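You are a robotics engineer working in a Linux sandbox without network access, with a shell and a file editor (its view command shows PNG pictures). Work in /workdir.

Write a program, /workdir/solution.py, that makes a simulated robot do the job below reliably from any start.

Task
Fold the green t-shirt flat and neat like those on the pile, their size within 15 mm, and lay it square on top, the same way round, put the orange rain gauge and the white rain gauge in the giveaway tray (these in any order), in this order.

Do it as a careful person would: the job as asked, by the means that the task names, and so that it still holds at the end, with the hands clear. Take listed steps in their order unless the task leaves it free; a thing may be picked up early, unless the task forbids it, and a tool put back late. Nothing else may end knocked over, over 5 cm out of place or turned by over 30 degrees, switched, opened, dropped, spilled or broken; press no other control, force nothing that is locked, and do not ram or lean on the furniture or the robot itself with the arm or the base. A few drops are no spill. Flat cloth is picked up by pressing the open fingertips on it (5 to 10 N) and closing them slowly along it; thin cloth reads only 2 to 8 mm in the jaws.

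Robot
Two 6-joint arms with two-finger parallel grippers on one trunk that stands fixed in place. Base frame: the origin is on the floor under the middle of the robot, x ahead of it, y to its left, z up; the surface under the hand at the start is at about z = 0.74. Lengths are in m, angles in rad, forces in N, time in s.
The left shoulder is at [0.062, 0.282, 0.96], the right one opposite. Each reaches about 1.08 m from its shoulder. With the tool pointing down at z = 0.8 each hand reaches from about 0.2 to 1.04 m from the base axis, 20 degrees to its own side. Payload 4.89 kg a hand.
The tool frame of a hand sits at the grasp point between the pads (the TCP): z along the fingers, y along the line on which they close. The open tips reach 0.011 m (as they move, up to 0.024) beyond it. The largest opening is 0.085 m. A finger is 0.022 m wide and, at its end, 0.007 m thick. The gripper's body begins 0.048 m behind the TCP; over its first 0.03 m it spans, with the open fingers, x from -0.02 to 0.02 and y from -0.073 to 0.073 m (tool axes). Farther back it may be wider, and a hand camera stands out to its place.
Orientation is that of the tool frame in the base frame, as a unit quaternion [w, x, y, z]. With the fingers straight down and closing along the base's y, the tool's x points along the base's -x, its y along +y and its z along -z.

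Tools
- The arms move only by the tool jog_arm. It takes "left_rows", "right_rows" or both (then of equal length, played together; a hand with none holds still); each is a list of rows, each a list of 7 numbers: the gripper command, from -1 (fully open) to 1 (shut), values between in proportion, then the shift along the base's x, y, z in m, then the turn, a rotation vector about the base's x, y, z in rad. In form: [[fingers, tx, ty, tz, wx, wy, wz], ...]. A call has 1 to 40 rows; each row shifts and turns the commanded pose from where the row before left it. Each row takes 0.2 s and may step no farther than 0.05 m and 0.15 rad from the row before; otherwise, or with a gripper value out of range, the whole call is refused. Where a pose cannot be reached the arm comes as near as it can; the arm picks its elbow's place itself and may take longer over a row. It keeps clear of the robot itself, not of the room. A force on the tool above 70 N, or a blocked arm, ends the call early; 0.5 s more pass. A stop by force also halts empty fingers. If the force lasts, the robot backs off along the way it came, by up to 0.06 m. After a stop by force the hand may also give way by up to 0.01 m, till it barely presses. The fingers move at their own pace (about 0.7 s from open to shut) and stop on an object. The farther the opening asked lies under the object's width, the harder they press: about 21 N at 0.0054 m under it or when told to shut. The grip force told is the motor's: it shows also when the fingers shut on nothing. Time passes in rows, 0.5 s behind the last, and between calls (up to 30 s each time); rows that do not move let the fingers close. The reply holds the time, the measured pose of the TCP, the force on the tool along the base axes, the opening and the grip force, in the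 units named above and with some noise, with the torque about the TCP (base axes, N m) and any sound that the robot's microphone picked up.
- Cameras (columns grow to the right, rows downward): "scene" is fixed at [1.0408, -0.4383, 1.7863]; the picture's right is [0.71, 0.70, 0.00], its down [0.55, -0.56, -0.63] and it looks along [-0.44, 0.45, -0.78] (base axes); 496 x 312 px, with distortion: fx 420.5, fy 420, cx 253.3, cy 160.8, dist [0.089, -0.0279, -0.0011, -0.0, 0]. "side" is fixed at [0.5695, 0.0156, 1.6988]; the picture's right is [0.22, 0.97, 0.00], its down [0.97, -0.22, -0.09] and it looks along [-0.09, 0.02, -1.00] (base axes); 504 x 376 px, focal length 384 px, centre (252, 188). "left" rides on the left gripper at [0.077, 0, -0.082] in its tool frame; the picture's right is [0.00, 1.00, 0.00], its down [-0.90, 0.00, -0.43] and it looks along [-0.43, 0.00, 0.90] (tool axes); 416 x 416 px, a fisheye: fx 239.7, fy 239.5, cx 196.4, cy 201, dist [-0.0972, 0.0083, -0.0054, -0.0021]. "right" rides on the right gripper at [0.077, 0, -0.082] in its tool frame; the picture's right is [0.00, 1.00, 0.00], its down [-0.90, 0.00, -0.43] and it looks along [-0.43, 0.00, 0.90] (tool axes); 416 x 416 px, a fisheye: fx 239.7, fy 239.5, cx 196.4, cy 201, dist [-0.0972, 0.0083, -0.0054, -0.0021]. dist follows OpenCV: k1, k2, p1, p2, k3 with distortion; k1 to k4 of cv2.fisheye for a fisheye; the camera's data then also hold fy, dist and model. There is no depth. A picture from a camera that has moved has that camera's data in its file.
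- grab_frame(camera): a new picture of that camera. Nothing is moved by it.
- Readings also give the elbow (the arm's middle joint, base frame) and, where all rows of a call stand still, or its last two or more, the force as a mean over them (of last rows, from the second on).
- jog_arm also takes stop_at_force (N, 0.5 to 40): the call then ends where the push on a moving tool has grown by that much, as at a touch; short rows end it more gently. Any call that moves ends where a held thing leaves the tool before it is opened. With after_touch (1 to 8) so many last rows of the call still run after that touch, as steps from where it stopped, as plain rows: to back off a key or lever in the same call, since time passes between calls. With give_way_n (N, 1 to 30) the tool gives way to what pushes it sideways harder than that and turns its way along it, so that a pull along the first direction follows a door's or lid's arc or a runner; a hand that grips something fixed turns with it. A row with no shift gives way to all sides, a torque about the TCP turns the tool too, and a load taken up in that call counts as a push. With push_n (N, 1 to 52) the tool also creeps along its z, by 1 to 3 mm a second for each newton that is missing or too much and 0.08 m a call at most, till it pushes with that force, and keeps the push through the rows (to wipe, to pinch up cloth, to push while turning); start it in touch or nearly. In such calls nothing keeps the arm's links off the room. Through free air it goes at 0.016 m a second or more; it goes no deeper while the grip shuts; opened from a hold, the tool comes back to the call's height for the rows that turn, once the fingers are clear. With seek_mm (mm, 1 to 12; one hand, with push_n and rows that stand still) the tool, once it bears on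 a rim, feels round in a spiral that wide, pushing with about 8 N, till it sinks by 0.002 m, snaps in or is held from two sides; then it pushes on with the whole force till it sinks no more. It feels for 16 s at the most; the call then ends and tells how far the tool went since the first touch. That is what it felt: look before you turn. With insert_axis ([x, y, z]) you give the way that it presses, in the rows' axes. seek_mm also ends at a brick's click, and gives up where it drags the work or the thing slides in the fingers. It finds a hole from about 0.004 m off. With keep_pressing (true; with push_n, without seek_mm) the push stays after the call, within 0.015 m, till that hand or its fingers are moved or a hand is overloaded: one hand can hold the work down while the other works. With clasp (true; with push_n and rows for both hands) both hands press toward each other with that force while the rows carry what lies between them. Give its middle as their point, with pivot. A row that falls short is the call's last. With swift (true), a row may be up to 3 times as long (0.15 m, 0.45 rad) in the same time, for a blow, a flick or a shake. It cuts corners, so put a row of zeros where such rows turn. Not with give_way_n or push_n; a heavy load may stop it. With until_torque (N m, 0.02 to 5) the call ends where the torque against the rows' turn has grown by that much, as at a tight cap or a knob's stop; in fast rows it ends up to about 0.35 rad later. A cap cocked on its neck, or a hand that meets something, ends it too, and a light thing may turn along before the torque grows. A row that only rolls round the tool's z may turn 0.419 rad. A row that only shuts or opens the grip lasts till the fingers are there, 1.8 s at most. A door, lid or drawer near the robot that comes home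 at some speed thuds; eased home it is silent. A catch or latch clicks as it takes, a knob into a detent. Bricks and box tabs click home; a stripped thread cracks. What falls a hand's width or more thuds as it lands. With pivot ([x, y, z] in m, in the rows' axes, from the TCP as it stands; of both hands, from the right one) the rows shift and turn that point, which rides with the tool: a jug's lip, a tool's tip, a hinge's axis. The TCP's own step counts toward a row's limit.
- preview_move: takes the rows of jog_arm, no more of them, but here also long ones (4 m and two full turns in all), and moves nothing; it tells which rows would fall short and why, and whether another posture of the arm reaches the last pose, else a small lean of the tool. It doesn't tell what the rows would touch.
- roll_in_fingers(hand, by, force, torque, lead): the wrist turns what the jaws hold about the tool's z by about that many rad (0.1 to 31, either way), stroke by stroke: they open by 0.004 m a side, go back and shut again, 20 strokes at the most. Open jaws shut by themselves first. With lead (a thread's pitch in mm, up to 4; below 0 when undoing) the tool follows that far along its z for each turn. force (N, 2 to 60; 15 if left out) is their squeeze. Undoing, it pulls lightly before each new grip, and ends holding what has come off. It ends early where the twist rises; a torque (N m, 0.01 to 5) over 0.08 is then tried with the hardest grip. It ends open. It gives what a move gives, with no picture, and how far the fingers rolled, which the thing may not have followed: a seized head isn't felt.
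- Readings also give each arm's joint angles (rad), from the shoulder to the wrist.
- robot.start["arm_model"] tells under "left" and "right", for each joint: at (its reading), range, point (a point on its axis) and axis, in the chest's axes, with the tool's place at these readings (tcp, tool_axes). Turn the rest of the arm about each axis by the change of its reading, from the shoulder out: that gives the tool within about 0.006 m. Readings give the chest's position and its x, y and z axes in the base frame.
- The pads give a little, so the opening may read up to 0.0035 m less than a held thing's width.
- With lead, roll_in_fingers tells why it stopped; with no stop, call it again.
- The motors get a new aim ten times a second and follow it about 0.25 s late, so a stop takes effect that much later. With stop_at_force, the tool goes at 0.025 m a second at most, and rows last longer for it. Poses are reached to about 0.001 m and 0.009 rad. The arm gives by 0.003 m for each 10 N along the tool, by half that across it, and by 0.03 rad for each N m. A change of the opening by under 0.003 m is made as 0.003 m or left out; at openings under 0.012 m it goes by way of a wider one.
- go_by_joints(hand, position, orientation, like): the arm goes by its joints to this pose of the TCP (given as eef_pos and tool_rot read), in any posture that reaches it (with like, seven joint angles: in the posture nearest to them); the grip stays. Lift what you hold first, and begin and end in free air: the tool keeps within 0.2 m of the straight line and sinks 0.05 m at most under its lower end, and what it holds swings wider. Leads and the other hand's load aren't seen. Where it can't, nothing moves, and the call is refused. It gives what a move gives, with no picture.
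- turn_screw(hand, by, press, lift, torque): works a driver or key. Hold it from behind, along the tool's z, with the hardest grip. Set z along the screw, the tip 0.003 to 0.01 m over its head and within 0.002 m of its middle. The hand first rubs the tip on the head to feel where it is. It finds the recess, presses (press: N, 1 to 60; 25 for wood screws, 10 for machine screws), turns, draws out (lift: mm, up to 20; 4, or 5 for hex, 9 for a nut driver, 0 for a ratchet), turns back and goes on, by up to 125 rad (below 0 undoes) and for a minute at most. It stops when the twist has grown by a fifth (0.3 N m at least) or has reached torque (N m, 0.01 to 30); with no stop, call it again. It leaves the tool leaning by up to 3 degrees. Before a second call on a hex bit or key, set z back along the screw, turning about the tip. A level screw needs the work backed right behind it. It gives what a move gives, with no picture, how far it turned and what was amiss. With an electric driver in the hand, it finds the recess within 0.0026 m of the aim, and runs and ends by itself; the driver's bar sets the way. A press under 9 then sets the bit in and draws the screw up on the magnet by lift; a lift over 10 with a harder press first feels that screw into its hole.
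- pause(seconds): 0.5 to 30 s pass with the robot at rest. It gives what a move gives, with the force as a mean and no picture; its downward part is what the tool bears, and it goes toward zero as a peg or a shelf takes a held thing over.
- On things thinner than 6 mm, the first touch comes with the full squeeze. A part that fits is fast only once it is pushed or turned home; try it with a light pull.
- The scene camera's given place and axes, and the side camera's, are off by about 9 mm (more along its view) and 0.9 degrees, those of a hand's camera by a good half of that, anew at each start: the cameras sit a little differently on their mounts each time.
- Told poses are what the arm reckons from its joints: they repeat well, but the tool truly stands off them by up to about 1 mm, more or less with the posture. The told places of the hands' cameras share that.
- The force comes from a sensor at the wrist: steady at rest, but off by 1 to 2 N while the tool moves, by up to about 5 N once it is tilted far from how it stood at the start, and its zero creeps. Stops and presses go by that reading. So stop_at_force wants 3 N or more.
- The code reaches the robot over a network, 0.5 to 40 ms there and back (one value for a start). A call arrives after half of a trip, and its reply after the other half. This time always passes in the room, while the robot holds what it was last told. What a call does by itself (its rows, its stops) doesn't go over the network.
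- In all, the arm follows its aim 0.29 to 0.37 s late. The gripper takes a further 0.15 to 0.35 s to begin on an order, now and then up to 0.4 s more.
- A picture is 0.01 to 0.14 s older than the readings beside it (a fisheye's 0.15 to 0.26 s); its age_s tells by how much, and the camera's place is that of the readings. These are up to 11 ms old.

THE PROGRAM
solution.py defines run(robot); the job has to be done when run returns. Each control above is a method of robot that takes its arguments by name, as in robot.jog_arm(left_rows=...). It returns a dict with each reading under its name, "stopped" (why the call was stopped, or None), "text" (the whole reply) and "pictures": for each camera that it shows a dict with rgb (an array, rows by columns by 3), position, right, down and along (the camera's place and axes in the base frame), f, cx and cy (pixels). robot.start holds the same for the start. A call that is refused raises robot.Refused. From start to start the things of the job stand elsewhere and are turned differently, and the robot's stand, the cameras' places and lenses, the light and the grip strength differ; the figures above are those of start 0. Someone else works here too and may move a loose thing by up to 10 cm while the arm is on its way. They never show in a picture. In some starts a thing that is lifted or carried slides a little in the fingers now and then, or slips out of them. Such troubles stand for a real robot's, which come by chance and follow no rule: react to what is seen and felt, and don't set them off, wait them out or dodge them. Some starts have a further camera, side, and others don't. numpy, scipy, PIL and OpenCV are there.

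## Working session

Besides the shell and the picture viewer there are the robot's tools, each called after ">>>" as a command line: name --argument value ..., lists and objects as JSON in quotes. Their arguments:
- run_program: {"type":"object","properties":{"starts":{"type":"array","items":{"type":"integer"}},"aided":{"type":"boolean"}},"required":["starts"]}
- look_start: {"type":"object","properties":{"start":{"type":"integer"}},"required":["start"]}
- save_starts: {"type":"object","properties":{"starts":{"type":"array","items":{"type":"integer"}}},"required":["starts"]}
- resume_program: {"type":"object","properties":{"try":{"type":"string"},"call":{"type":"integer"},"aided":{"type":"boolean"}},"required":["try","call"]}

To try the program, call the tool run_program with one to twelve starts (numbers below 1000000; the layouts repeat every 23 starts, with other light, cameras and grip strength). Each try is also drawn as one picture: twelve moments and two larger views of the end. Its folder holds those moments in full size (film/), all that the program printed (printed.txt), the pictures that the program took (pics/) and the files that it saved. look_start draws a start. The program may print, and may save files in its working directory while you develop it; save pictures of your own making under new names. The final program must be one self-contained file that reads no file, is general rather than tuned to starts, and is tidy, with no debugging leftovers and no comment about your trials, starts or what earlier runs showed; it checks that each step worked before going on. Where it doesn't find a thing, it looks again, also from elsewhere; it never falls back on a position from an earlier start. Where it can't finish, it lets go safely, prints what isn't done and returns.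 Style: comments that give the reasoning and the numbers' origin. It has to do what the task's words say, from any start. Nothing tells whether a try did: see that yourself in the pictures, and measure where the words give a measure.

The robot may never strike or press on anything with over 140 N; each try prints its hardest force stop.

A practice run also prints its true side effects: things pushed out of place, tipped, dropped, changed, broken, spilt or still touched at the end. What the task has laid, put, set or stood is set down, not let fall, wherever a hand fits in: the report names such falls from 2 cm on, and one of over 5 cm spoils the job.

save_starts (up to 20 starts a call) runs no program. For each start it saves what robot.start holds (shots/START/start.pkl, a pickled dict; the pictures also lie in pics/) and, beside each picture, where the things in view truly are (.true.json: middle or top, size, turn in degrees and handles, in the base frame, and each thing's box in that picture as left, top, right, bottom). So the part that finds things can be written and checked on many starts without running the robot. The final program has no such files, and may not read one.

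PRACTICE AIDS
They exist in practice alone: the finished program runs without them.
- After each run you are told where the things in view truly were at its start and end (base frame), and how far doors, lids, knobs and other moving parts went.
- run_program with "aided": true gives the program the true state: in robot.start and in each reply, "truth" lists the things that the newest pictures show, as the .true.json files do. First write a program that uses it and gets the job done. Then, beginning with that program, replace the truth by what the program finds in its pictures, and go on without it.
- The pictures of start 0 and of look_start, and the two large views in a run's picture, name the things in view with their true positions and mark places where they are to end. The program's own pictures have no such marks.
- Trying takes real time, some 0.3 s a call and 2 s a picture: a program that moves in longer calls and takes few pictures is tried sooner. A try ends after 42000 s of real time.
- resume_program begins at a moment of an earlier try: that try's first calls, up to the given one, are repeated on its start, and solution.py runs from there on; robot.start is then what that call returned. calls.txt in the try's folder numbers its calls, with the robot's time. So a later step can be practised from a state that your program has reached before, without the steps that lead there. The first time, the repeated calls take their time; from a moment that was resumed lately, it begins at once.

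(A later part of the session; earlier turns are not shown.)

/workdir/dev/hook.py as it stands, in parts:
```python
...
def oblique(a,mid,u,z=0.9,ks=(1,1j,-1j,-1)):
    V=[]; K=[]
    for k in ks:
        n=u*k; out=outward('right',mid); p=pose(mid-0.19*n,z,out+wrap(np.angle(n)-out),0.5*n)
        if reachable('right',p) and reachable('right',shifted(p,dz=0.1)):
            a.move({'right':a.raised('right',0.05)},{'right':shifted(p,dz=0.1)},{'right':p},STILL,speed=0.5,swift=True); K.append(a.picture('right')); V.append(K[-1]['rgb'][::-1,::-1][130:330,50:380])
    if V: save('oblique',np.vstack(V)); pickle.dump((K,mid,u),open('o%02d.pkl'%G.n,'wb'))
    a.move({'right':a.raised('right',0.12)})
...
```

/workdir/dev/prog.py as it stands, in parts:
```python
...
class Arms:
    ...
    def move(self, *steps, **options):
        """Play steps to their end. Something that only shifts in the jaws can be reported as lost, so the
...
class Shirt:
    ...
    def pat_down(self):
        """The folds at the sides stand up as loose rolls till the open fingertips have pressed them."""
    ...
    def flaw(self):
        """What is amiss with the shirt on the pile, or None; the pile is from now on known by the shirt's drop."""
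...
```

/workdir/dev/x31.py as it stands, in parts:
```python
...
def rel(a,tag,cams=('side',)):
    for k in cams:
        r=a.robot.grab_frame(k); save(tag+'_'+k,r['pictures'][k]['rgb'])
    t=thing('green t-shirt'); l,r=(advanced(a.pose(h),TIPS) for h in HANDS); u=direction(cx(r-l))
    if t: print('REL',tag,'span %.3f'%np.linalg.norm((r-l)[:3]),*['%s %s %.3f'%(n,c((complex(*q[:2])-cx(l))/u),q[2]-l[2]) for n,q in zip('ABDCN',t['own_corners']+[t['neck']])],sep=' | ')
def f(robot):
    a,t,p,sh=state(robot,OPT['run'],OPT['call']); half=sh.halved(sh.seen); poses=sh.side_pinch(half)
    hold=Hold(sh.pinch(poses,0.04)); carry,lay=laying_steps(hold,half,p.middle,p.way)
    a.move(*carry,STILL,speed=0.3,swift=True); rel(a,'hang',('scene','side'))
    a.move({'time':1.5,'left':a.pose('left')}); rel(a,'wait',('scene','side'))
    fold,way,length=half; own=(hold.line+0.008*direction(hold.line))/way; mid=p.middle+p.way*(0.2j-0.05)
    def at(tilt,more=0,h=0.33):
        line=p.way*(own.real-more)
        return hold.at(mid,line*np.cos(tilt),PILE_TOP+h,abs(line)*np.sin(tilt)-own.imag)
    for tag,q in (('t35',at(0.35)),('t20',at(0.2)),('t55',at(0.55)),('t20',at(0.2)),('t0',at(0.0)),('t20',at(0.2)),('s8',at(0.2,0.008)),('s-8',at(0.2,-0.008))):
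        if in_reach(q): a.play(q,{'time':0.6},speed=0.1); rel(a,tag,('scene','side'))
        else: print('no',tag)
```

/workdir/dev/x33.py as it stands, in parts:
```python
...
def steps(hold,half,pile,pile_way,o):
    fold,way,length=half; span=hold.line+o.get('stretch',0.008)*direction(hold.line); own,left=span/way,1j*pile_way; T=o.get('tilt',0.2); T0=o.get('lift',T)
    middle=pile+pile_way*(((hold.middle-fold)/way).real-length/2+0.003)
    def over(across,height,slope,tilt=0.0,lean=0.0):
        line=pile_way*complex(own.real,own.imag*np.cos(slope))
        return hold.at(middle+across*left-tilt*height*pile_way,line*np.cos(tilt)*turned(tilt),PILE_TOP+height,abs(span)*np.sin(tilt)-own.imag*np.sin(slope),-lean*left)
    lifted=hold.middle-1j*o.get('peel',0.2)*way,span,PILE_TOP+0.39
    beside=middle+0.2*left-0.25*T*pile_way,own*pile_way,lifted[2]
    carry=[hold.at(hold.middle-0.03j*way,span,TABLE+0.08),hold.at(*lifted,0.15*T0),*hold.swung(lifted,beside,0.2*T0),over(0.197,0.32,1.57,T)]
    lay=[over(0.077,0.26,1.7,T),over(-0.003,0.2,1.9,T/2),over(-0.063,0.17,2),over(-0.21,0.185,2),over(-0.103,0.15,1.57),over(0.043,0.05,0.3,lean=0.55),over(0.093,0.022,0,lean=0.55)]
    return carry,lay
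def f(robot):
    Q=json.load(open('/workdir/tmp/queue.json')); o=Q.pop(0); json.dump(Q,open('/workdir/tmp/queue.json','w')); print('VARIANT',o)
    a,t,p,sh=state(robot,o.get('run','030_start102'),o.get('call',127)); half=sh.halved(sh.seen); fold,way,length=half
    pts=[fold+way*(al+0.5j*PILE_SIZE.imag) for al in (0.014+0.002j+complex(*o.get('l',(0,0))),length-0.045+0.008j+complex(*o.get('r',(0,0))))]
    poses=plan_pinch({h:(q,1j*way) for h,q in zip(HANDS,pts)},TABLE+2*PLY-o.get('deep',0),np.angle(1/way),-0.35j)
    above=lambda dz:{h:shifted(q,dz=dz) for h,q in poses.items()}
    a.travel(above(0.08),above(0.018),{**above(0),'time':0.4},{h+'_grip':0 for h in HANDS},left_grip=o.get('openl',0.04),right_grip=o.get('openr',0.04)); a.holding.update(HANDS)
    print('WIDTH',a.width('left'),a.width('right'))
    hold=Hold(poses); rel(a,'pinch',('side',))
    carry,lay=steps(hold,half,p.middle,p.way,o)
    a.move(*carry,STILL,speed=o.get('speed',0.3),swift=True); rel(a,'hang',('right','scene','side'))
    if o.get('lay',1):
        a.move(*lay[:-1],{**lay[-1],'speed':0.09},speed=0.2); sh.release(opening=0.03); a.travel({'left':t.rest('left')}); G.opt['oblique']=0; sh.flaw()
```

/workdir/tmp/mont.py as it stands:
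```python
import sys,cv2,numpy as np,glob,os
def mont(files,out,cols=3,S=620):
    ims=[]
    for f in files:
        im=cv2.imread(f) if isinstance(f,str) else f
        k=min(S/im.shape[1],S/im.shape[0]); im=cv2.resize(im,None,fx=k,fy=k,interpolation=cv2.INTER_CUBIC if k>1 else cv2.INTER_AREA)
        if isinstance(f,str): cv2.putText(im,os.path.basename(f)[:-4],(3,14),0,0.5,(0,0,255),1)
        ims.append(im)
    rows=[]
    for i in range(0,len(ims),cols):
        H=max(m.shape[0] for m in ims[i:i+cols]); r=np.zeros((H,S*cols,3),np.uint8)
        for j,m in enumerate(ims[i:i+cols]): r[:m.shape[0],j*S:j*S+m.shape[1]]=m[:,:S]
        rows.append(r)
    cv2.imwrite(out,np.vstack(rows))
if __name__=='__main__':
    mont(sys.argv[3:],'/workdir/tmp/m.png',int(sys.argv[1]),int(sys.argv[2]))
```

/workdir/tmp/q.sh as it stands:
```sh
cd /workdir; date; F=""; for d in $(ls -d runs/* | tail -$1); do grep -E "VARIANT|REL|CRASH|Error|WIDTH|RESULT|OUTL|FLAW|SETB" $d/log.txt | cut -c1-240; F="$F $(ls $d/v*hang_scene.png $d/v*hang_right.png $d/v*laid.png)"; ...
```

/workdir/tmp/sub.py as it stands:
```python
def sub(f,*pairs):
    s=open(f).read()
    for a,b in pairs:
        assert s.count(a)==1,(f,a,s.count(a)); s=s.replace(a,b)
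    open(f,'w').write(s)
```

>>> resume_program --try "030_start102" --call 127 --aided true

```text
start 102: the program ran to its end; ended at 207 s after 11 calls; force stops 0; side effects: show pile was pushed out of place; picture: runs/036_start102/film.png
truly, at the start (base frame, m): green t-shirt middle [0.453, 0.086, 0.766], its own corners (two of the hem, then the upper outer ends) [[0.405, 0.051, 0.746], [0.419, 0.102, 0.742], [0.47, 0.056, 0.741], [0.416, 0.228, 0.747]], the middle of its top edge [0.482, 0.133, 0.742], 20% lying open; orange rain gauge middle [0.525, 0.214, 0.788], turned -180.0 degrees; giveaway tray top [0.353, 0.317, 0.744], turned -111.0 degrees; white rain gauge middle [0.644, 0.336, 0.788], turned -29.0 degrees; brochure box middle [0.845, 0.57, 0.785], turned -86.0 degrees; sticker box middle [0.845, 0.35, 0.765], turned -97.0 degrees; giveaway tray middle [0.353, 0.317, 0.76], turned -111.0 degrees; folded green t-shirt middle [0.469, -0.315, 0.792], turned -69.0 degrees; folded green t-shirt middle [0.472, -0.309, 0.771], turned -68.0 degrees
truly, at the end (base frame, m): green t-shirt middle [0.444, -0.245, 0.816], its own corners (two of the hem, then the upper outer ends) [[0.555, -0.179, 0.804], [0.525, -0.234, 0.811], [0.469, -0.195, 0.803], [0.483, -0.263, 0.823]], the middle of its top edge [0.571, -0.217, 0.806], 29% lying open; orange rain gauge middle [0.596, 0.746, 0.788], turned -180.0 degrees; giveaway tray top [0.376, 0.728, 0.744], turned -90.0 degrees; white rain gauge middle [0.522, 0.747, 0.788], turned -29.0 degrees; folded green t-shirt middle [0.454, -0.238, 0.792], turned -81.0 degrees; folded green t-shirt middle [0.457, -0.232, 0.75], turned -83.0 degrees; giveaway tray middle [0.376,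 0.728, 0.76], turned -90.0 degrees; brochure box middle [0.845, 0.57, 0.785], turned -86.0 degrees
```

>>> resume_program --try "030_start102" --call 127 --aided true

```text
start 102: the program ran to its end; ended at 208 s after 11 calls; force stops 0; side effects: show pile was pushed out of place; picture: runs/037_start102/film.png
truly, at the start (base frame, m): green t-shirt middle [0.453, 0.086, 0.766], its own corners (two of the hem, then the upper outer ends) [[0.405, 0.051, 0.746], [0.419, 0.102, 0.742], [0.47, 0.056, 0.741], [0.416, 0.228, 0.747]], the middle of its top edge [0.482, 0.133, 0.742], 20% lying open; orange rain gauge middle [0.525, 0.214, 0.788], turned -180.0 degrees; giveaway tray top [0.353, 0.317, 0.744], turned -111.0 degrees; white rain gauge middle [0.644, 0.336, 0.788], turned -29.0 degrees; brochure box middle [0.845, 0.57, 0.785], turned -86.0 degrees; sticker box middle [0.845, 0.35, 0.765], turned -97.0 degrees; giveaway tray middle [0.353, 0.317, 0.76], turned -111.0 degrees; folded green t-shirt middle [0.469, -0.315, 0.792], turned -69.0 degrees; folded green t-shirt middle [0.472, -0.309, 0.771], turned -68.0 degrees
truly, at the end (base frame, m): green t-shirt middle [0.44, -0.245, 0.816], its own corners (two of the hem, then the upper outer ends) [[0.552, -0.182, 0.804], [0.497, -0.234, 0.812], [0.473, -0.196, 0.804], [0.476, -0.26, 0.811]], the middle of its top edge [0.572, -0.217, 0.807], 30% lying open; orange rain gauge middle [0.596, 0.746, 0.788], turned -180.0 degrees; giveaway tray top [0.376, 0.728, 0.744], turned -90.0 degrees; white rain gauge middle [0.522, 0.747, 0.788], turned -29.0 degrees; folded green t-shirt middle [0.454, -0.238, 0.792], turned -81.0 degrees; folded green t-shirt middle [0.457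, -0.232, 0.75], turned -83.0 degrees; giveaway tray middle [0.376, 0.728, 0.76], turned -90.0 degrees; brochure box middle [0.845, 0.57, 0.785], turned -86.0 degrees
```

>>> resume_program --try "030_start102" --call 127 --aided true

```text
start 102: the program ran to its end; ended at 209 s after 11 calls; force stops 0; side effects: show pile was pushed out of place; picture: runs/038_start102/film.png
truly, at the start (base frame, m): green t-shirt middle [0.453, 0.086, 0.766], its own corners (two of the hem, then the upper outer ends) [[0.405, 0.051, 0.746], [0.419, 0.102, 0.742], [0.47, 0.056, 0.741], [0.416, 0.228, 0.747]], the middle of its top edge [0.482, 0.133, 0.742], 20% lying open; orange rain gauge middle [0.525, 0.214, 0.788], turned -180.0 degrees; giveaway tray top [0.353, 0.317, 0.744], turned -111.0 degrees; white rain gauge middle [0.644, 0.336, 0.788], turned -29.0 degrees; brochure box middle [0.845, 0.57, 0.785], turned -86.0 degrees; sticker box middle [0.845, 0.35, 0.765], turned -97.0 degrees; giveaway tray middle [0.353, 0.317, 0.76], turned -111.0 degrees; folded green t-shirt middle [0.469, -0.315, 0.792], turned -69.0 degrees; folded green t-shirt middle [0.472, -0.309, 0.771], turned -68.0 degrees
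truly, at the end (base frame, m): green t-shirt middle [0.45, -0.239, 0.814], its own corners (two of the hem, then the upper outer ends) [[0.561, -0.163, 0.804], [0.533, -0.248, 0.804], [0.472, -0.209, 0.803], [0.468, -0.225, 0.822]], the middle of its top edge [0.572, -0.212, 0.809], 30% lying open; orange rain gauge middle [0.596, 0.746, 0.788], turned -180.0 degrees; giveaway tray top [0.376, 0.728, 0.744], turned -90.0 degrees; white rain gauge middle [0.522, 0.747, 0.788], turned -29.0 degrees; folded green t-shirt middle [0.454, -0.238, 0.792], turned -81.0 degrees; folded green t-shirt middle [0.457, -0.232, 0.75], turned -83.0 degrees; giveaway tray middle [0.376, 0.728, 0.76], turned -90.0 degrees; brochure box middle [0.845, 0.57, 0.785], turned -86.0 degrees
```

```bash
bash /workdir/tmp/q.sh 3
```

```text
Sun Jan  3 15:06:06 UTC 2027
VARIANT {'tilt': 0.0}
WIDTH 0.0044 0.0044
REL | pinch | span 0.187 | A 0.216+0.040j -0.003 | B 0.191-0.282j 0.007 | D 0.111-0.308j -0.004 | C 0.109+0.064j -0.004 | N 0.205-0.096j 0.017
REL | hang | span 0.195 | A 0.219+0.018j -0.051 | B 0.164+0.077j -0.281 | D 0.122-0.053j -0.359 | C 0.128+0.037j -0.123 | N 0.218-0.025j -0.089
FLAW None
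RESULT laid corners [ 0.117-0.092j  0.127+0.091j -0.124+0.091j -0.118-0.101j] sides [0.235 0.184 0.251 0.191] own [0.109+0.042j 0.071-0.007j 0.022+0.04j  0.025-0.029j 0.119+0.002j] top 0.848 pile seen True
OUTLINE x -0.130 0.123 y -0.106 0.112 letters ('-0.080-0.005j', '-0.003') mark -0.023-0.005j
VARIANT {'tilt': 0.1}
WIDTH 0.0044 0.0044
REL | pinch | span 0.187 | A 0.216+0.040j -0.003 | B 0.191-0.282j 0.007 | D 0.111-0.308j -0.004 | C 0.109+0.064j -0.004 | N 0.205-0.096j 0.017
REL | hang | span 0.194 | A 0.218+0.015j -0.031 | B 0.171+0.073j -0.264 | D 0.153-0.053j -0.345 | C 0.138+0.025j -0.109 | N 0.223-0.024j -0.067
FLAW it sticks out
RESULT laid corners [ 0.101-0.107j  0.127+0.09j  -0.124+0.091j -0.129-0.092j] sides [0.231 0.199 0.251 0.183] own [0.106+0.04j  0.043-0.003j 0.025+0.039j 0.018-0.025j 0.12 +0.002j] top 0.843 pile seen True
OUTLINE x -0.152 0.123 y -0.107 0.112 letters ('-0.081-0.004j', '-0.011') mark -0.023-0.005j
VARIANT {'openr': 0.055, 'openl': 0.055}
WIDTH 0.0055 0.0069
REL | pinch | span 0.186 | A 0.214+0.037j 0.003 | B 0.190-0.276j 0.008 | D 0.109-0.303j -0.004 | C 0.108+0.064j -0.004 | N 0.214-0.091j 0.012
REL | hang | span 0.196 | A 0.223+0.004j -0.001 | B 0.235-0.002j -0.240 | D 0.191-0.033j -0.318 | C 0.148+0.035j -0.085 | N 0.231-0.026j -0.033
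FLAW None
RESULT laid corners [ 0.114-0.097j  0.127+0.1j   -0.112+0.104j -0.121-0.102j] sides [0.236 0.198 0.239 0.206] own [0.117+0.057j 0.076-0.022j 0.022+0.026j 0.016+0.011j 0.121+0.007j] top 0.839 pile seen True
OUTLINE x -0.120 0.127 y -0.110 0.116 letters ('-0.075+0.000j', '0.029') mark -0.020+0.002j
```

View /workdir/tmp/m.png

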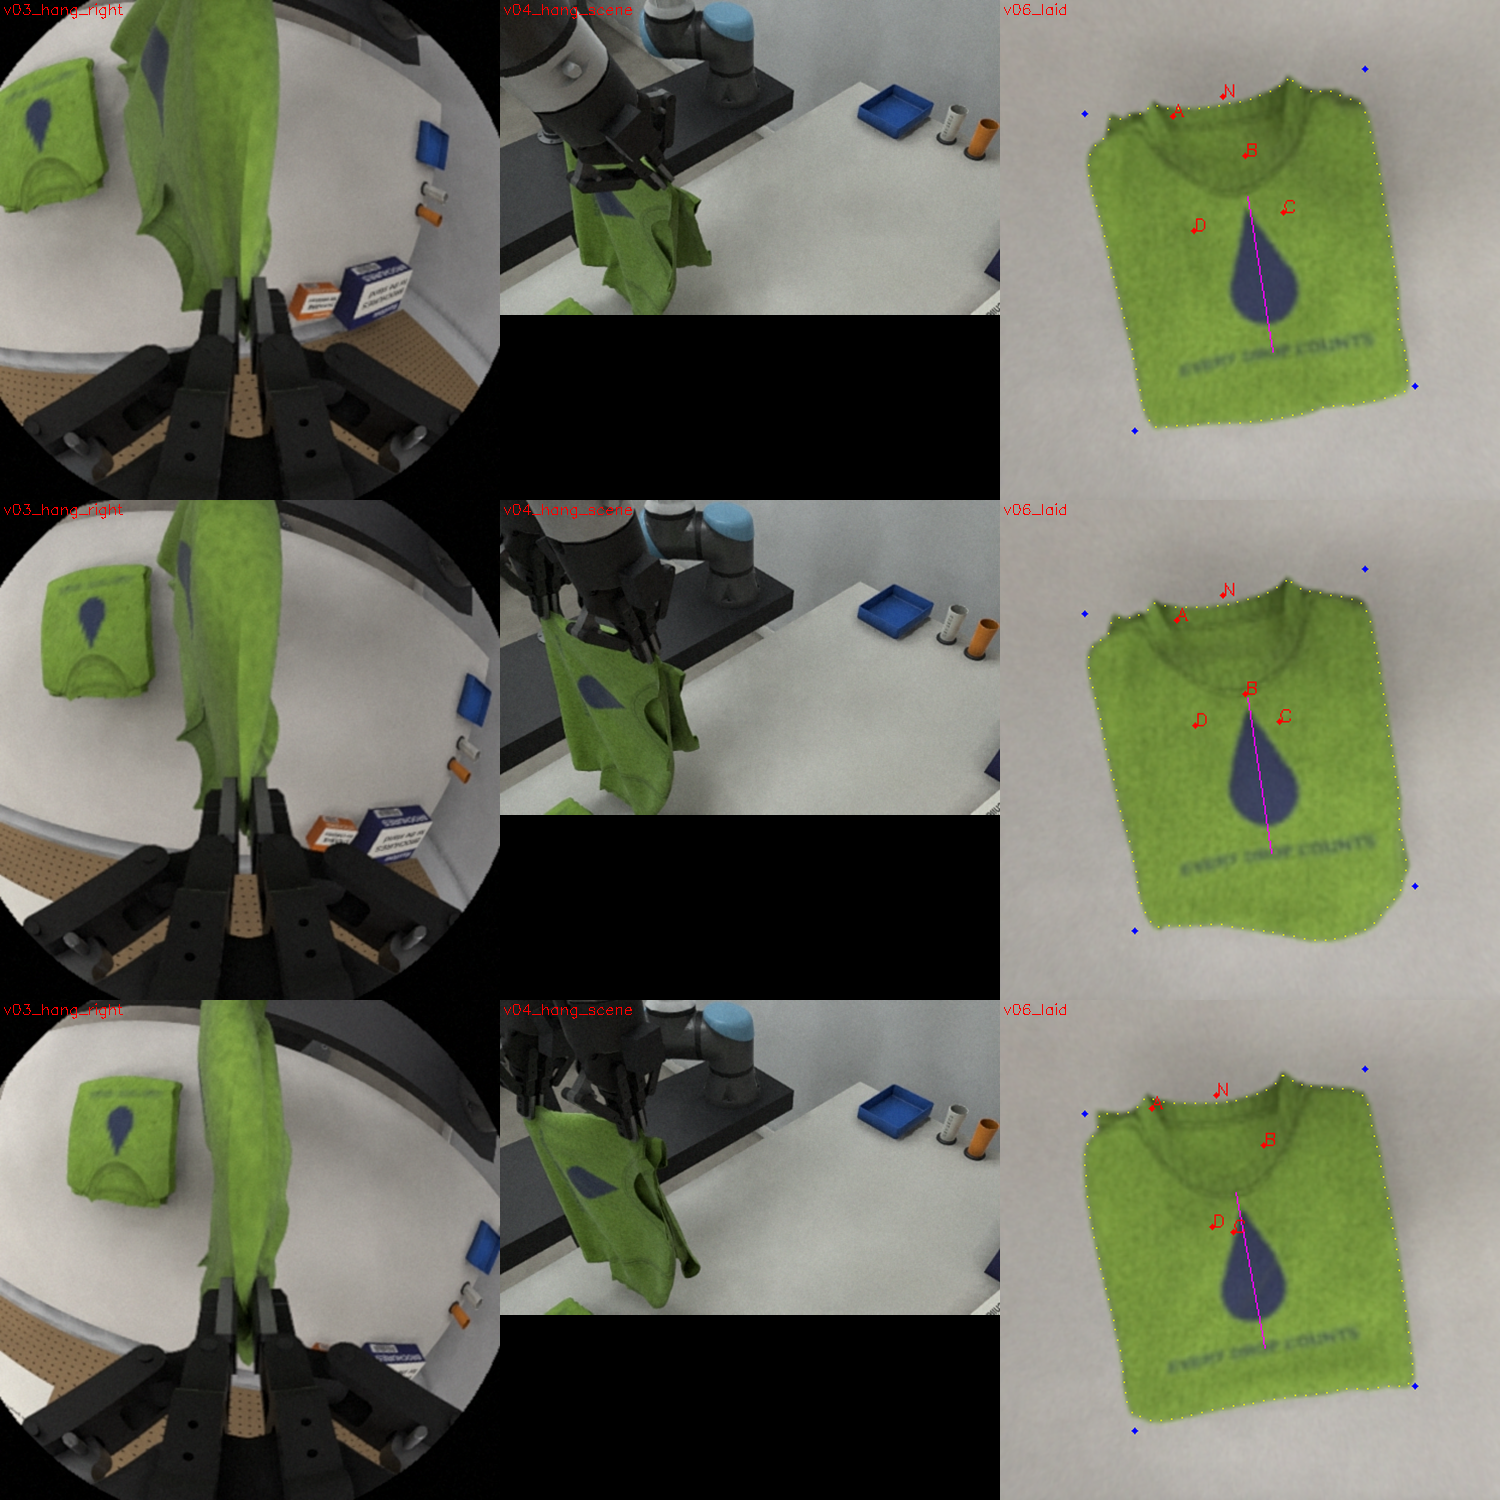

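```bash
cd /workdir && python - <<'EOF'
import sys; sys.path.insert(0,'tmp')
from sub import sub
sub('dev/x33.py',("over(-0.21,0.185,2),over(-0.103,0.15,1.57),over(0.043,0.05,0.3,lean=0.55),over(0.093,0.022,0,lean=0.55)]","over(o.get('far',-0.21),0.185,2),over(-0.103,0.15,1.57),over(o.get('end',0.093)-0.05,0.05,0.3,lean=0.55),over(o.get('end',0.093),0.022,0,lean=0.55)]"),
("G.opt['oblique']=0; sh.flaw()","G.opt['oblique']=o.get('pat',0); o.get('pat') and sh.pat_down(); sh.flaw()"))
sub('tmp/q.sh',("$d/v*hang_right.png $d/v*laid.png","$d/v*laid.png $d/v*oblique.png"))
EOF
echo '[{"openr":0.055,"openl":0.055,"far":-0.207,"end":0.088,"pat":1},{"openr":0.055,"openl":0.055,"far":-0.207,"end":0.088,"pat":1,"r":[0,-0.006]},{"openr":0.05,"openl":0.05,"far":-0.208,"end":0.09,"pat":1}]' > tmp/queue.json
```

```text
(no output)
```

>>> resume_program --try "030_start102" --call 127 --aided true

```text
start 102: the program ran to its end; ended at 234 s after 25 calls; force stops 0; side effects: show pile was pushed out of place; picture: runs/039_start102/film.png
truly, at the start (base frame, m): green t-shirt middle [0.453, 0.086, 0.766], its own corners (two of the hem, then the upper outer ends) [[0.405, 0.051, 0.746], [0.419, 0.102, 0.742], [0.47, 0.056, 0.741], [0.416, 0.228, 0.747]], the middle of its top edge [0.482, 0.133, 0.742], 20% lying open; orange rain gauge middle [0.525, 0.214, 0.788], turned -180.0 degrees; giveaway tray top [0.353, 0.317, 0.744], turned -111.0 degrees; white rain gauge middle [0.644, 0.336, 0.788], turned -29.0 degrees; brochure box middle [0.845, 0.57, 0.785], turned -86.0 degrees; sticker box middle [0.845, 0.35, 0.765], turned -97.0 degrees; giveaway tray middle [0.353, 0.317, 0.76], turned -111.0 degrees; folded green t-shirt middle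 [0.469, -0.315, 0.792], turned -69.0 degrees; folded green t-shirt middle [0.472, -0.309, 0.771], turned -68.0 degrees
truly, at the end (base frame, m): green t-shirt middle [0.449, -0.243, 0.813], its own corners (two of the hem, then the upper outer ends) [[0.558, -0.171, 0.804], [0.533, -0.256, 0.803], [0.475, -0.205, 0.803], [0.465, -0.234, 0.821]], the middle of its top edge [0.571, -0.216, 0.809], 30% lying open; orange rain gauge middle [0.596, 0.746, 0.788], turned -180.0 degrees; giveaway tray top [0.376, 0.728, 0.744], turned -90.0 degrees; white rain gauge middle [0.522, 0.747, 0.788], turned -29.0 degrees; folded green t-shirt middle [0.454, -0.238, 0.792], turned -81.0 degrees; folded green t-shirt middle [0.461, -0.226, 0.771], turned -80.0 degrees; giveaway tray middle [0.376, 0.728, 0.76], turned -90.0 degrees; folded green t-shirt middle [0.457, -0.232, 0.75], turned -83.0 degrees; brochure box middle [0.845, 0.57, 0.785], turned -86.0 degrees
```

>>> resume_program --try "030_start102" --call 127 --aided true

```text
start 102: the program ran to its end; ended at 234 s after 25 calls; force stops 0; side effects: show pile was pushed out of place; picture: runs/040_start102/film.png
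truly, at the start (base frame, m): green t-shirt middle [0.453, 0.086, 0.766], its own corners (two of the hem, then the upper outer ends) [[0.405, 0.051, 0.746], [0.419, 0.102, 0.742], [0.47, 0.056, 0.741], [0.416, 0.228, 0.747]], the middle of its top edge [0.482, 0.133, 0.742], 20% lying open; orange rain gauge middle [0.525, 0.214, 0.788], turned -180.0 degrees; giveaway tray top [0.353, 0.317, 0.744], turned -111.0 degrees; white rain gauge middle [0.644, 0.336, 0.788], turned -29.0 degrees; brochure box middle [0.845, 0.57, 0.785], turned -86.0 degrees; sticker box middle [0.845, 0.35, 0.765], turned -97.0 degrees; giveaway tray middle [0.353, 0.317, 0.76], turned -111.0 degrees; folded green t-shirt middle [0.469, -0.315, 0.792], turned -69.0 degrees; folded green t-shirt middle [0.472, -0.309, 0.771], turned -68.0 degrees
truly, at the end (base frame, m): green t-shirt middle [0.452, -0.24, 0.812], its own corners (two of the hem, then the upper outer ends) [[0.566, -0.158, 0.807], [0.545, -0.265, 0.807], [0.481, -0.208, 0.803], [0.463, -0.231, 0.819]], the middle of its top edge [0.574, -0.209, 0.81], 31% lying open; orange rain gauge middle [0.596, 0.746, 0.788], turned -180.0 degrees; giveaway tray top [0.376, 0.728, 0.744], turned -90.0 degrees; white rain gauge middle [0.522, 0.747, 0.788], turned -29.0 degrees; folded green t-shirt middle [0.454, -0.238, 0.792], turned -81.0 degrees; folded green t-shirt middle [0.461, -0.226, 0.771], turned -80.0 degrees; giveaway tray middle [0.376, 0.728, 0.76], turned -90.0 degrees; folded green t-shirt middle [0.457, -0.232, 0.75], turned -83.0 degrees; brochure box middle [0.845, 0.57, 0.785], turned -86.0 degrees
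```

>>> resume_program --try "030_start102" --call 127 --aided true

```text
start 102: the program ran to its end; ended at 234 s after 25 calls; force stops 0; side effects: show pile was pushed out of place; picture: runs/041_start102/film.png
truly, at the start (base frame, m): green t-shirt middle [0.453, 0.086, 0.766], its own corners (two of the hem, then the upper outer ends) [[0.405, 0.051, 0.746], [0.419, 0.102, 0.742], [0.47, 0.056, 0.741], [0.416, 0.228, 0.747]], the middle of its top edge [0.482, 0.133, 0.742], 20% lying open; orange rain gauge middle [0.525, 0.214, 0.788], turned -180.0 degrees; giveaway tray top [0.353, 0.317, 0.744], turned -111.0 degrees; white rain gauge middle [0.644, 0.336, 0.788], turned -29.0 degrees; brochure box middle [0.845, 0.57, 0.785], turned -86.0 degrees; sticker box middle [0.845, 0.35, 0.765], turned -97.0 degrees; giveaway tray middle [0.353, 0.317, 0.76], turned -111.0 degrees; folded green t-shirt middle [0.469, -0.315, 0.792], turned -69.0 degrees; folded green t-shirt middle [0.472, -0.309, 0.771], turned -68.0 degrees
truly, at the end (base frame, m): green t-shirt middle [0.45, -0.241, 0.813], its own corners (two of the hem, then the upper outer ends) [[0.562, -0.168, 0.808], [0.537, -0.252, 0.803], [0.472, -0.203, 0.803], [0.466, -0.219, 0.823]], the middle of its top edge [0.573, -0.217, 0.81], 30% lying open; orange rain gauge middle [0.596, 0.746, 0.788], turned -180.0 degrees; giveaway tray top [0.376, 0.728, 0.744], turned -90.0 degrees; white rain gauge middle [0.522, 0.747, 0.788], turned -29.0 degrees; folded green t-shirt middle [0.454, -0.238, 0.792], turned -81.0 degrees; folded green t-shirt middle [0.461, -0.226, 0.771], turned -80.0 degrees; giveaway tray middle [0.376, 0.728, 0.76], turned -90.0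 degrees; folded green t-shirt middle [0.457, -0.232, 0.75], turned -83.0 degrees; brochure box middle [0.845, 0.57, 0.785], turned -86.0 degrees
```

```bash
bash /workdir/tmp/q.sh 3
```

```text
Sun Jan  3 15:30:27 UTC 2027
VARIANT {'openr': 0.055, 'openl': 0.055, 'far': -0.207, 'end': 0.088, 'pat': 1}
WIDTH 0.0064 0.0069
REL | pinch | span 0.187 | A 0.215+0.037j 0.004 | B 0.196-0.274j 0.008 | D 0.114-0.306j -0.004 | C 0.107+0.063j -0.004 | N 0.217-0.090j 0.011
REL | hang | span 0.196 | A 0.222+0.011j -0.002 | B 0.239+0.002j -0.241 | D 0.189-0.026j -0.320 | C 0.149+0.036j -0.085 | N 0.233-0.023j -0.036
FLAW None
RESULT laid corners [ 0.111-0.102j  0.121+0.099j -0.123+0.096j -0.123-0.104j] sides [0.234 0.201 0.244 0.201] own [0.113+0.05j  0.075-0.03j  0.026+0.029j 0.011+0.002j 0.119+0.003j] top 0.833 pile seen True
OUTLINE x -0.120 0.126 y -0.113 0.110 letters ('-0.078-0.006j', '0.045') mark -0.021-0.003j
VARIANT {'openr': 0.055, 'openl': 0.055, 'far': -0.207, 'end': 0.088, 'pat': 1, 'r': [0, -0.006]}
WIDTH 0.0064 0.0069
REL | pinch | span 0.187 | A 0.215+0.041j -0.003 | B 0.204-0.265j 0.008 | D 0.121-0.300j -0.004 | C 0.108+0.068j -0.004 | N 0.224-0.084j 0.004
REL | hang | span 0.195 | A 0.230+0.015j 0.002 | B 0.238+0.003j -0.237 | D 0.193-0.034j -0.320 | C 0.142+0.023j -0.098 | N 0.235-0.022j -0.035
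FLAW None
RESULT laid corners [ 0.115-0.102j  0.122+0.104j -0.121+0.099j -0.11 -0.114j] sides [0.226 0.207 0.243 0.214] own [0.123+0.061j 0.086-0.041j 0.031+0.025j 0.01 +0.006j 0.123+0.01j ] top 0.841 pile seen True
OUTLINE x -0.119 0.129 y -0.111 0.115 letters ('-0.075-0.002j', '0.045') mark -0.019+0.000j
VARIANT {'openr': 0.05, 'openl': 0.05, 'far': -0.208, 'end': 0.09, 'pat': 1}
WIDTH 0.0064 0.0064
REL | pinch | span 0.187 | A 0.216+0.036j 0.005 | B 0.199-0.274j 0.008 | D 0.116-0.308j -0.004 | C 0.108+0.063j -0.004 | N 0.222-0.093j 0.004
REL | hang | span 0.196 | A 0.226+0.012j 0.017 | B 0.234-0.005j -0.242 | D 0.189-0.032j -0.323 | C 0.143+0.050j -0.080 | N 0.235-0.025j -0.039
FLAW None
RESULT laid corners [ 0.117-0.099j  0.12 +0.103j -0.123+0.096j -0.119-0.106j] sides [0.236 0.201 0.243 0.202] own [0.118+0.052j 0.08 -0.027j 0.023+0.032j 0.015+0.017j 0.121+0.002j] top 0.839 pile seen True
OUTLINE x -0.121 0.128 y -0.111 0.111 letters ('-0.078-0.006j', '0.053') mark -0.022-0.003j
```

View /workdir/tmp/m.png

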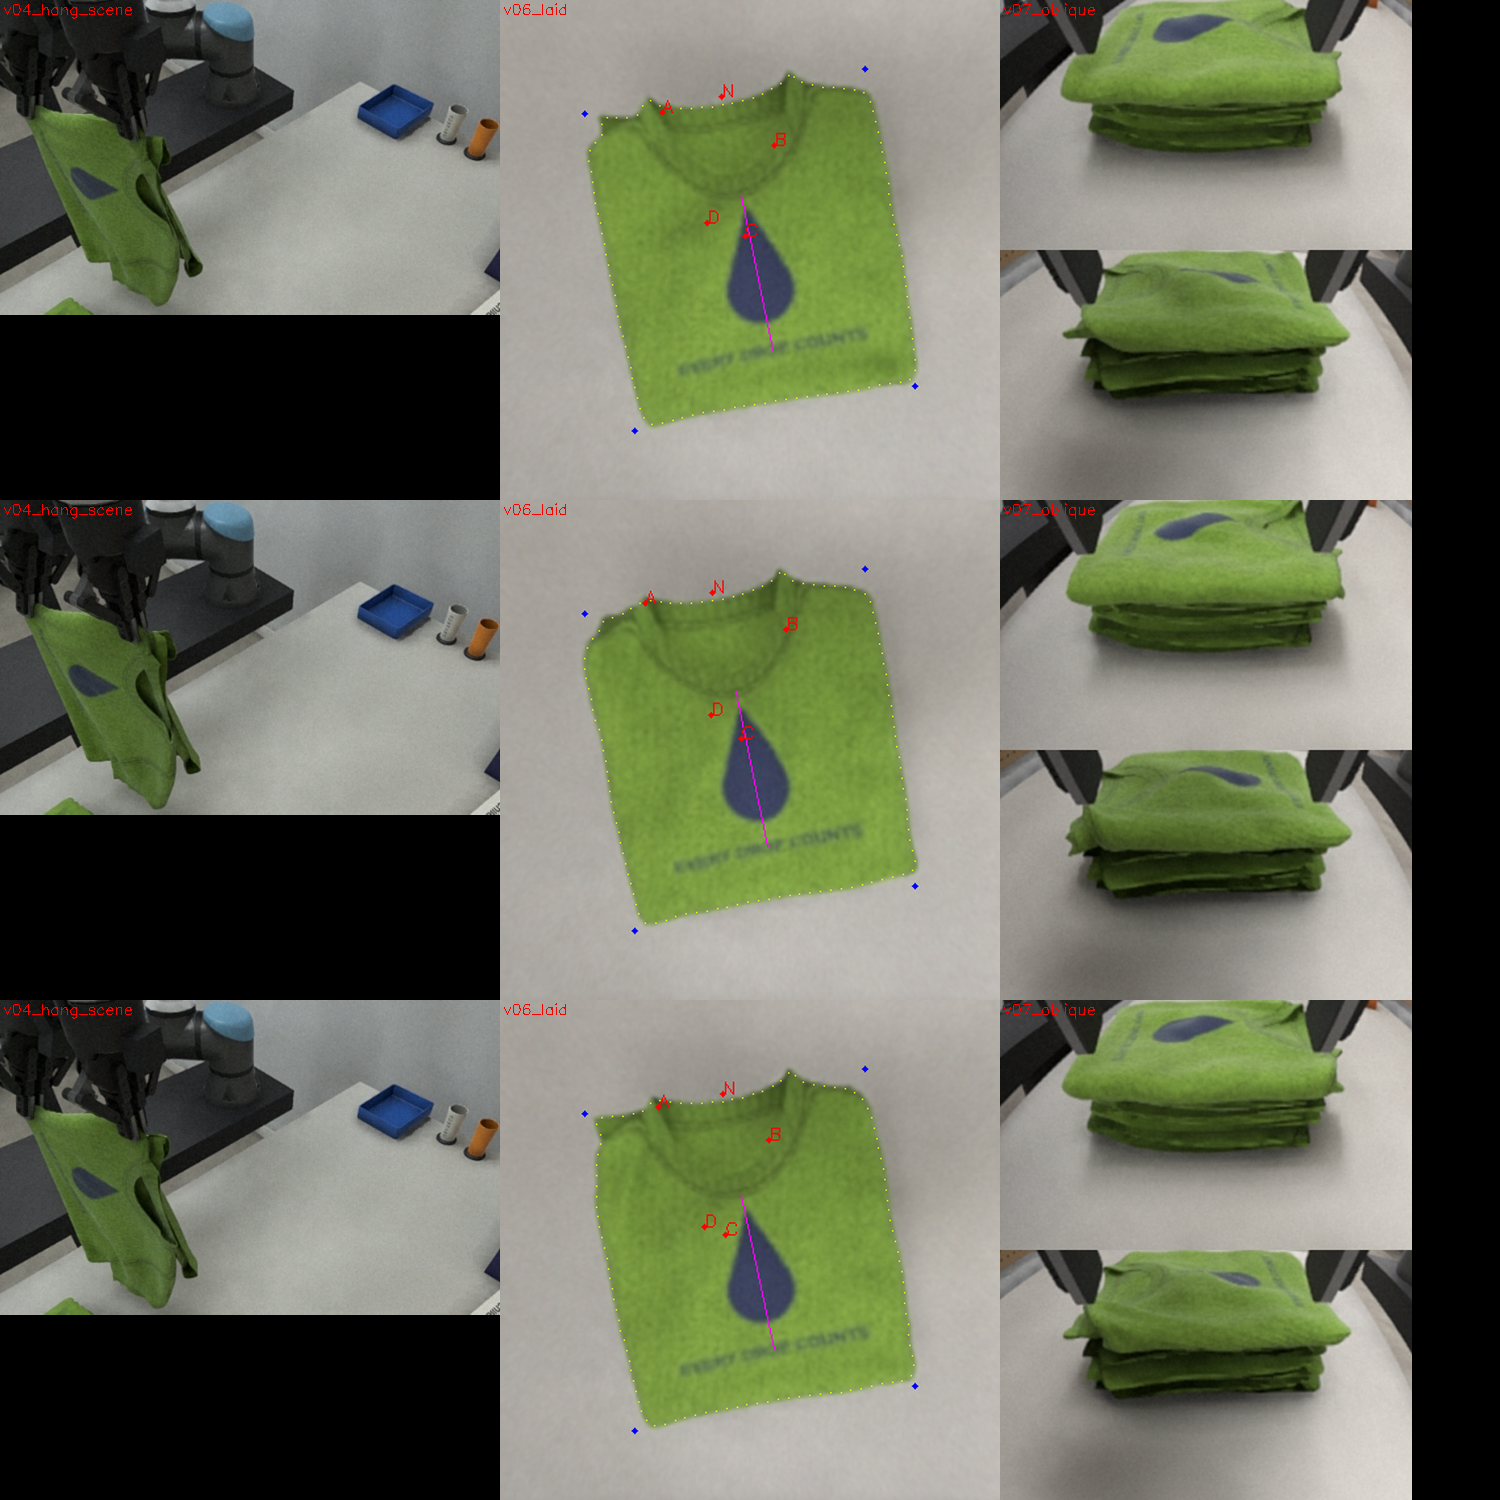

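```bash
cd /workdir && python - <<'EOF'
import sys; sys.path.insert(0,'tmp')
from sub import sub
sub('dev/x33.py',("    return carry,lay\n","    if 'back' in o: lay=lay[:4]+[over(x,h,s,lean=l) for x,h,s,l in o['back']]\n    return carry,lay\n"),
("        a.move(*lay[:-1],{**lay[-1],'speed':0.09},speed=0.2); sh","""        if o.get('snaps'):
            a.move(*lay[:4],speed=0.2); rel(a,'far',('right','scene'))
            for q in lay[4:-1]: a.move(q,speed=0.2); rel(a,'back',('right','scene'))
            lay=lay[-1:]
        a.move(*lay[:-1],{**lay[-1],'speed':0.09},speed=0.2); rel(a,'end',('right','scene')); sh"""))
EOF
echo '[{"openr":0.052,"openl":0.052,"far":-0.208,"snaps":1,"back":[[-0.103,0.15,1.57,0],[-0.055,0.117,1.15,0.18],[-0.008,0.083,0.72,0.37],[0.04,0.05,0.3,0.55],[0.09,0.022,0,0.55]]},{"openr":0.052,"openl":0.052,"far":-0.208,"back":[[-0.12,0.135,1.57,0],[-0.05,0.075,0.9,0.3],[0.04,0.045,0.3,0.55],[0.09,0.022,0,0.55]]}]' > tmp/queue.json
```

```text
(no output)
```

>>> resume_program --try "030_start102" --call 127 --aided true

```text
start 102: the program ran to its end; ended at 216 s after 28 calls; force stops 0; side effects: show pile was pushed out of place; picture: runs/042_start102/film.png
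truly, at the start (base frame, m): green t-shirt middle [0.453, 0.086, 0.766], its own corners (two of the hem, then the upper outer ends) [[0.405, 0.051, 0.746], [0.419, 0.102, 0.742], [0.47, 0.056, 0.741], [0.416, 0.228, 0.747]], the middle of its top edge [0.482, 0.133, 0.742], 20% lying open; orange rain gauge middle [0.525, 0.214, 0.788], turned -180.0 degrees; giveaway tray top [0.353, 0.317, 0.744], turned -111.0 degrees; white rain gauge middle [0.644, 0.336, 0.788], turned -29.0 degrees; brochure box middle [0.845, 0.57, 0.785], turned -86.0 degrees; sticker box middle [0.845, 0.35, 0.765], turned -97.0 degrees; giveaway tray middle [0.353, 0.317, 0.76], turned -111.0 degrees; folded green t-shirt middle [0.469, -0.315, 0.792], turned -69.0 degrees; folded green t-shirt middle [0.472, -0.309, 0.771], turned -68.0 degrees
truly, at the end (base frame, m): green t-shirt middle [0.45, -0.248, 0.812], its own corners (two of the hem, then the upper outer ends) [[0.563, -0.149, 0.806], [0.541, -0.269, 0.803], [0.478, -0.231, 0.803], [0.476, -0.256, 0.814]], the middle of its top edge [0.573, -0.218, 0.809], 32% lying open; orange rain gauge middle [0.596, 0.746, 0.788], turned -180.0 degrees; giveaway tray top [0.376, 0.728, 0.744], turned -90.0 degrees; white rain gauge middle [0.522, 0.747, 0.788], turned -29.0 degrees; folded green t-shirt middle [0.454, -0.238, 0.792], turned -81.0 degrees; folded green t-shirt middle [0.457, -0.232, 0.75], turned -83.0 degrees; giveaway tray middle [0.376, 0.728, 0.76], turned -90.0 degrees; brochure box middle [0.845, 0.57, 0.785], turned -86.0 degrees
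```

>>> resume_program --try "030_start102" --call 127 --aided true

```text
start 102: the program ran to its end; ended at 211 s after 13 calls; force stops 0; side effects: show pile was pushed out of place; picture: runs/043_start102/film.png
truly, at the start (base frame, m): green t-shirt middle [0.453, 0.086, 0.766], its own corners (two of the hem, then the upper outer ends) [[0.405, 0.051, 0.746], [0.419, 0.102, 0.742], [0.47, 0.056, 0.741], [0.416, 0.228, 0.747]], the middle of its top edge [0.482, 0.133, 0.742], 20% lying open; orange rain gauge middle [0.525, 0.214, 0.788], turned -180.0 degrees; giveaway tray top [0.353, 0.317, 0.744], turned -111.0 degrees; white rain gauge middle [0.644, 0.336, 0.788], turned -29.0 degrees; brochure box middle [0.845, 0.57, 0.785], turned -86.0 degrees; sticker box middle [0.845, 0.35, 0.765], turned -97.0 degrees; giveaway tray middle [0.353, 0.317, 0.76], turned -111.0 degrees; folded green t-shirt middle [0.469, -0.315, 0.792], turned -69.0 degrees; folded green t-shirt middle [0.472, -0.309, 0.771], turned -68.0 degrees
truly, at the end (base frame, m): green t-shirt middle [0.45, -0.24, 0.813], its own corners (two of the hem, then the upper outer ends) [[0.563, -0.149, 0.806], [0.539, -0.243, 0.803], [0.471, -0.201, 0.803], [0.482, -0.255, 0.817]], the middle of its top edge [0.572, -0.218, 0.808], 30% lying open; orange rain gauge middle [0.596, 0.746, 0.788], turned -180.0 degrees; giveaway tray top [0.376, 0.728, 0.744], turned -90.0 degrees; white rain gauge middle [0.522, 0.747, 0.788], turned -29.0 degrees; folded green t-shirt middle [0.454, -0.238, 0.792], turned -81.0 degrees; folded green t-shirt middle [0.457, -0.232, 0.75], turned -83.0 degrees; giveaway tray middle [0.376, 0.728, 0.76], turned -90.0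 degrees; brochure box middle [0.845, 0.57, 0.785], turned -86.0 degrees
```

```bash
bash /workdir/tmp/q.sh 2 2>/dev/null; cd /workdir; python - <<'EOF'
import sys,glob,cv2; sys.path.insert(0,'tmp')
from mont import mont
d=sorted(glob.glob('runs/*'))[-2]
R=sorted(glob.glob(d+'/v*_right.png'))[1:]; S=[cv2.imread(f)[120:312,0:220] for f in sorted(glob.glob(d+'/v*_scene.png'))[1:]]
mont(R+S,'tmp/m.png',len(R),330)
EOF
```

```text
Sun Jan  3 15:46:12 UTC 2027
VARIANT {'openr': 0.052, 'openl': 0.052, 'far': -0.208, 'snaps': 1, 'back': [[-0.103, 0.15, 1.57, 0], [-0.055, 0.117, 1.15, 0.18], [-0.008, 0.083, 0.72, 0.37], [0.04, 0.05, 0.3, 0.55], [0.09, 0.022, 0, 0.55]]}
WIDTH 0.0055 0.0071
REL | pinch | span 0.187 | A 0.220+0.030j -0.003 | B 0.194-0.277j 0.008 | D 0.113-0.306j -0.004 | C 0.107+0.063j -0.004 | N 0.220-0.094j 0.005
REL | hang | span 0.196 | A 0.227+0.011j 0.014 | B 0.238+0.004j -0.241 | D 0.187-0.026j -0.323 | C 0.147+0.032j -0.087 | N 0.234-0.023j -0.040
REL | far | span 0.196 | A 0.233+0.010j -0.022 | B 0.189+0.159j -0.180 | D 0.131+0.212j -0.177 | C 0.129+0.042j -0.115 | N 0.227+0.003j -0.079
REL | back | span 0.195 | A 0.232+0.009j -0.021 | B 0.188+0.051j -0.145 | D 0.133+0.105j -0.141 | C 0.131+0.025j -0.118 | N 0.224-0.032j -0.078
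REL | back | span 0.196 | A 0.231+0.003j -0.025 | B 0.187+0.002j -0.112 | D 0.134+0.056j -0.109 | C 0.128-0.012j -0.103 | N 0.227-0.047j -0.070
REL | back | span 0.196 | A 0.232-0.005j -0.027 | B 0.187-0.045j -0.079 | D 0.136+0.010j -0.078 | C 0.129-0.056j -0.073 | N 0.228-0.072j -0.050
REL | back | span 0.195 | A 0.232-0.011j -0.025 | B 0.186-0.089j -0.047 | D 0.134-0.038j -0.047 | C 0.127-0.093j -0.039 | N 0.228-0.085j -0.033
REL | end | span 0.195 | A 0.230-0.022j -0.019 | B 0.187-0.137j -0.022 | D 0.132-0.088j -0.022 | C 0.126-0.111j -0.011 | N 0.228-0.090j -0.015
FLAW None
RESULT laid corners [ 0.112-0.11j   0.123+0.109j -0.12 +0.097j -0.117-0.121j] sides [0.23  0.219 0.243 0.218] own [0.122+0.071j 0.081-0.044j 0.025+0.003j 0.019-0.021j 0.121+0.001j] top 0.838 pile seen True
OUTLINE x -0.120 0.126 y -0.120 0.112 letters ('-0.078-0.005j', '0.021') mark -0.022-0.004j
VARIANT {'openr': 0.052, 'openl': 0.052, 'far': -0.208, 'back': [[-0.12, 0.135, 1.57, 0], [-0.05, 0.075, 0.9, 0.3], [0.04, 0.045, 0.3, 0.55], [0.09, 0.022, 0, 0.55]]}
WIDTH 0.0055 0.0071
REL | pinch | span 0.187 | A 0.220+0.030j -0.003 | B 0.194-0.277j 0.008 | D 0.113-0.306j -0.004 | C 0.107+0.063j -0.004 | N 0.220-0.094j 0.005
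REL | hang | span 0.195 | A 0.226+0.013j 0.015 | B 0.240+0.004j -0.240 | D 0.188-0.028j -0.323 | C 0.148+0.032j -0.087 | N 0.233-0.023j -0.039
REL | end | span 0.195 | A 0.231-0.022j -0.018 | B 0.189-0.110j -0.021 | D 0.130-0.057j -0.021 | C 0.131-0.111j -0.007 | N 0.225-0.091j -0.013
FLAW None
RESULT laid corners [ 0.115-0.101j  0.124+0.109j -0.119+0.097j -0.117-0.105j] sides [0.231 0.21  0.243 0.202] own [0.122+0.071j 0.083-0.018j 0.023+0.034j 0.025-0.021j 0.12 +0.001j] top 0.837 pile seen True
OUTLINE x -0.122 0.126 y -0.110 0.112 letters ('-0.079-0.004j', '0.013') mark -0.022-0.003j
```

View /workdir/tmp/m.png

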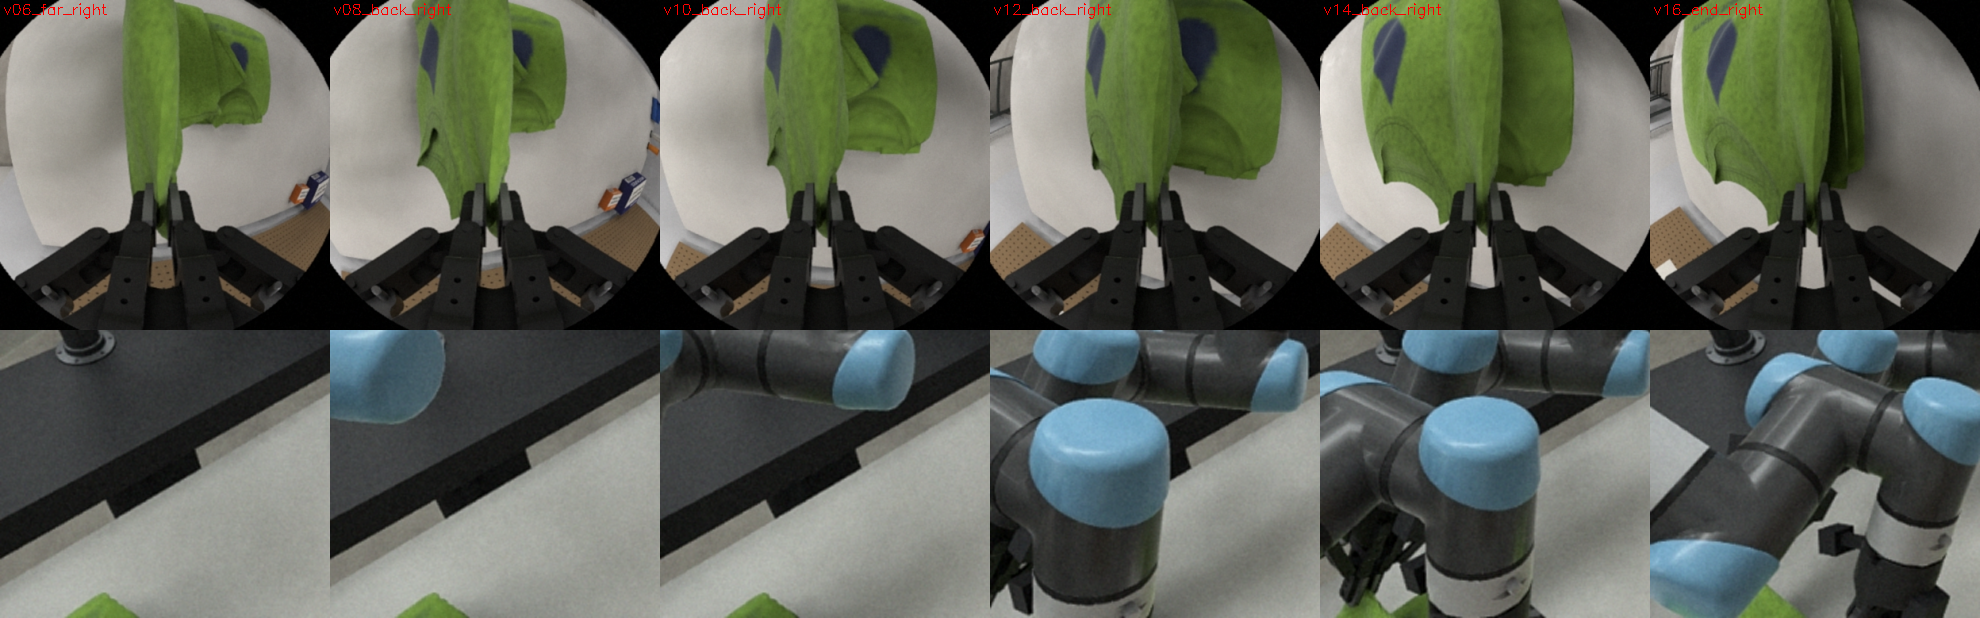

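```bash
cd /workdir && python - <<'EOF'
import sys; sys.path.insert(0,'tmp')
from sub import sub
sub('dev/x33.py',("    if 'back' in o: lay=lay[:4]+[over(x,h,s,lean=l) for x,h,s,l in o['back']]\n","    if 'back' in o: lay=lay[:4]+[STILL]*o.get('still',0)+[{**over(x,h,s,lean=l),'speed':o.get('vb',0.2)} for x,h,s,l in o['back']]\n"),
("rel(a,'end',('right','scene')); sh","sh"),("rel(a,'hang',('right','scene','side'))","rel(a,'hang',('scene','side'))"),("rel(a,'pinch',('side',))","pass"))
EOF
B='"far":-0.185,"still":1,"vb":0.15,"pat":1,"back":[[-0.11,0.14,1.57,0],[-0.05,0.09,0.9,0.3],[0.04,0.047,0.3,0.55],[0.09,0.022,0,0.55]]'
echo '[{"openr":0.055,"openl":0.055,'$B'},{"openr":0.05,"openl":0.05,'$B'}]' > tmp/queue.json
```

```text
(no output)
```

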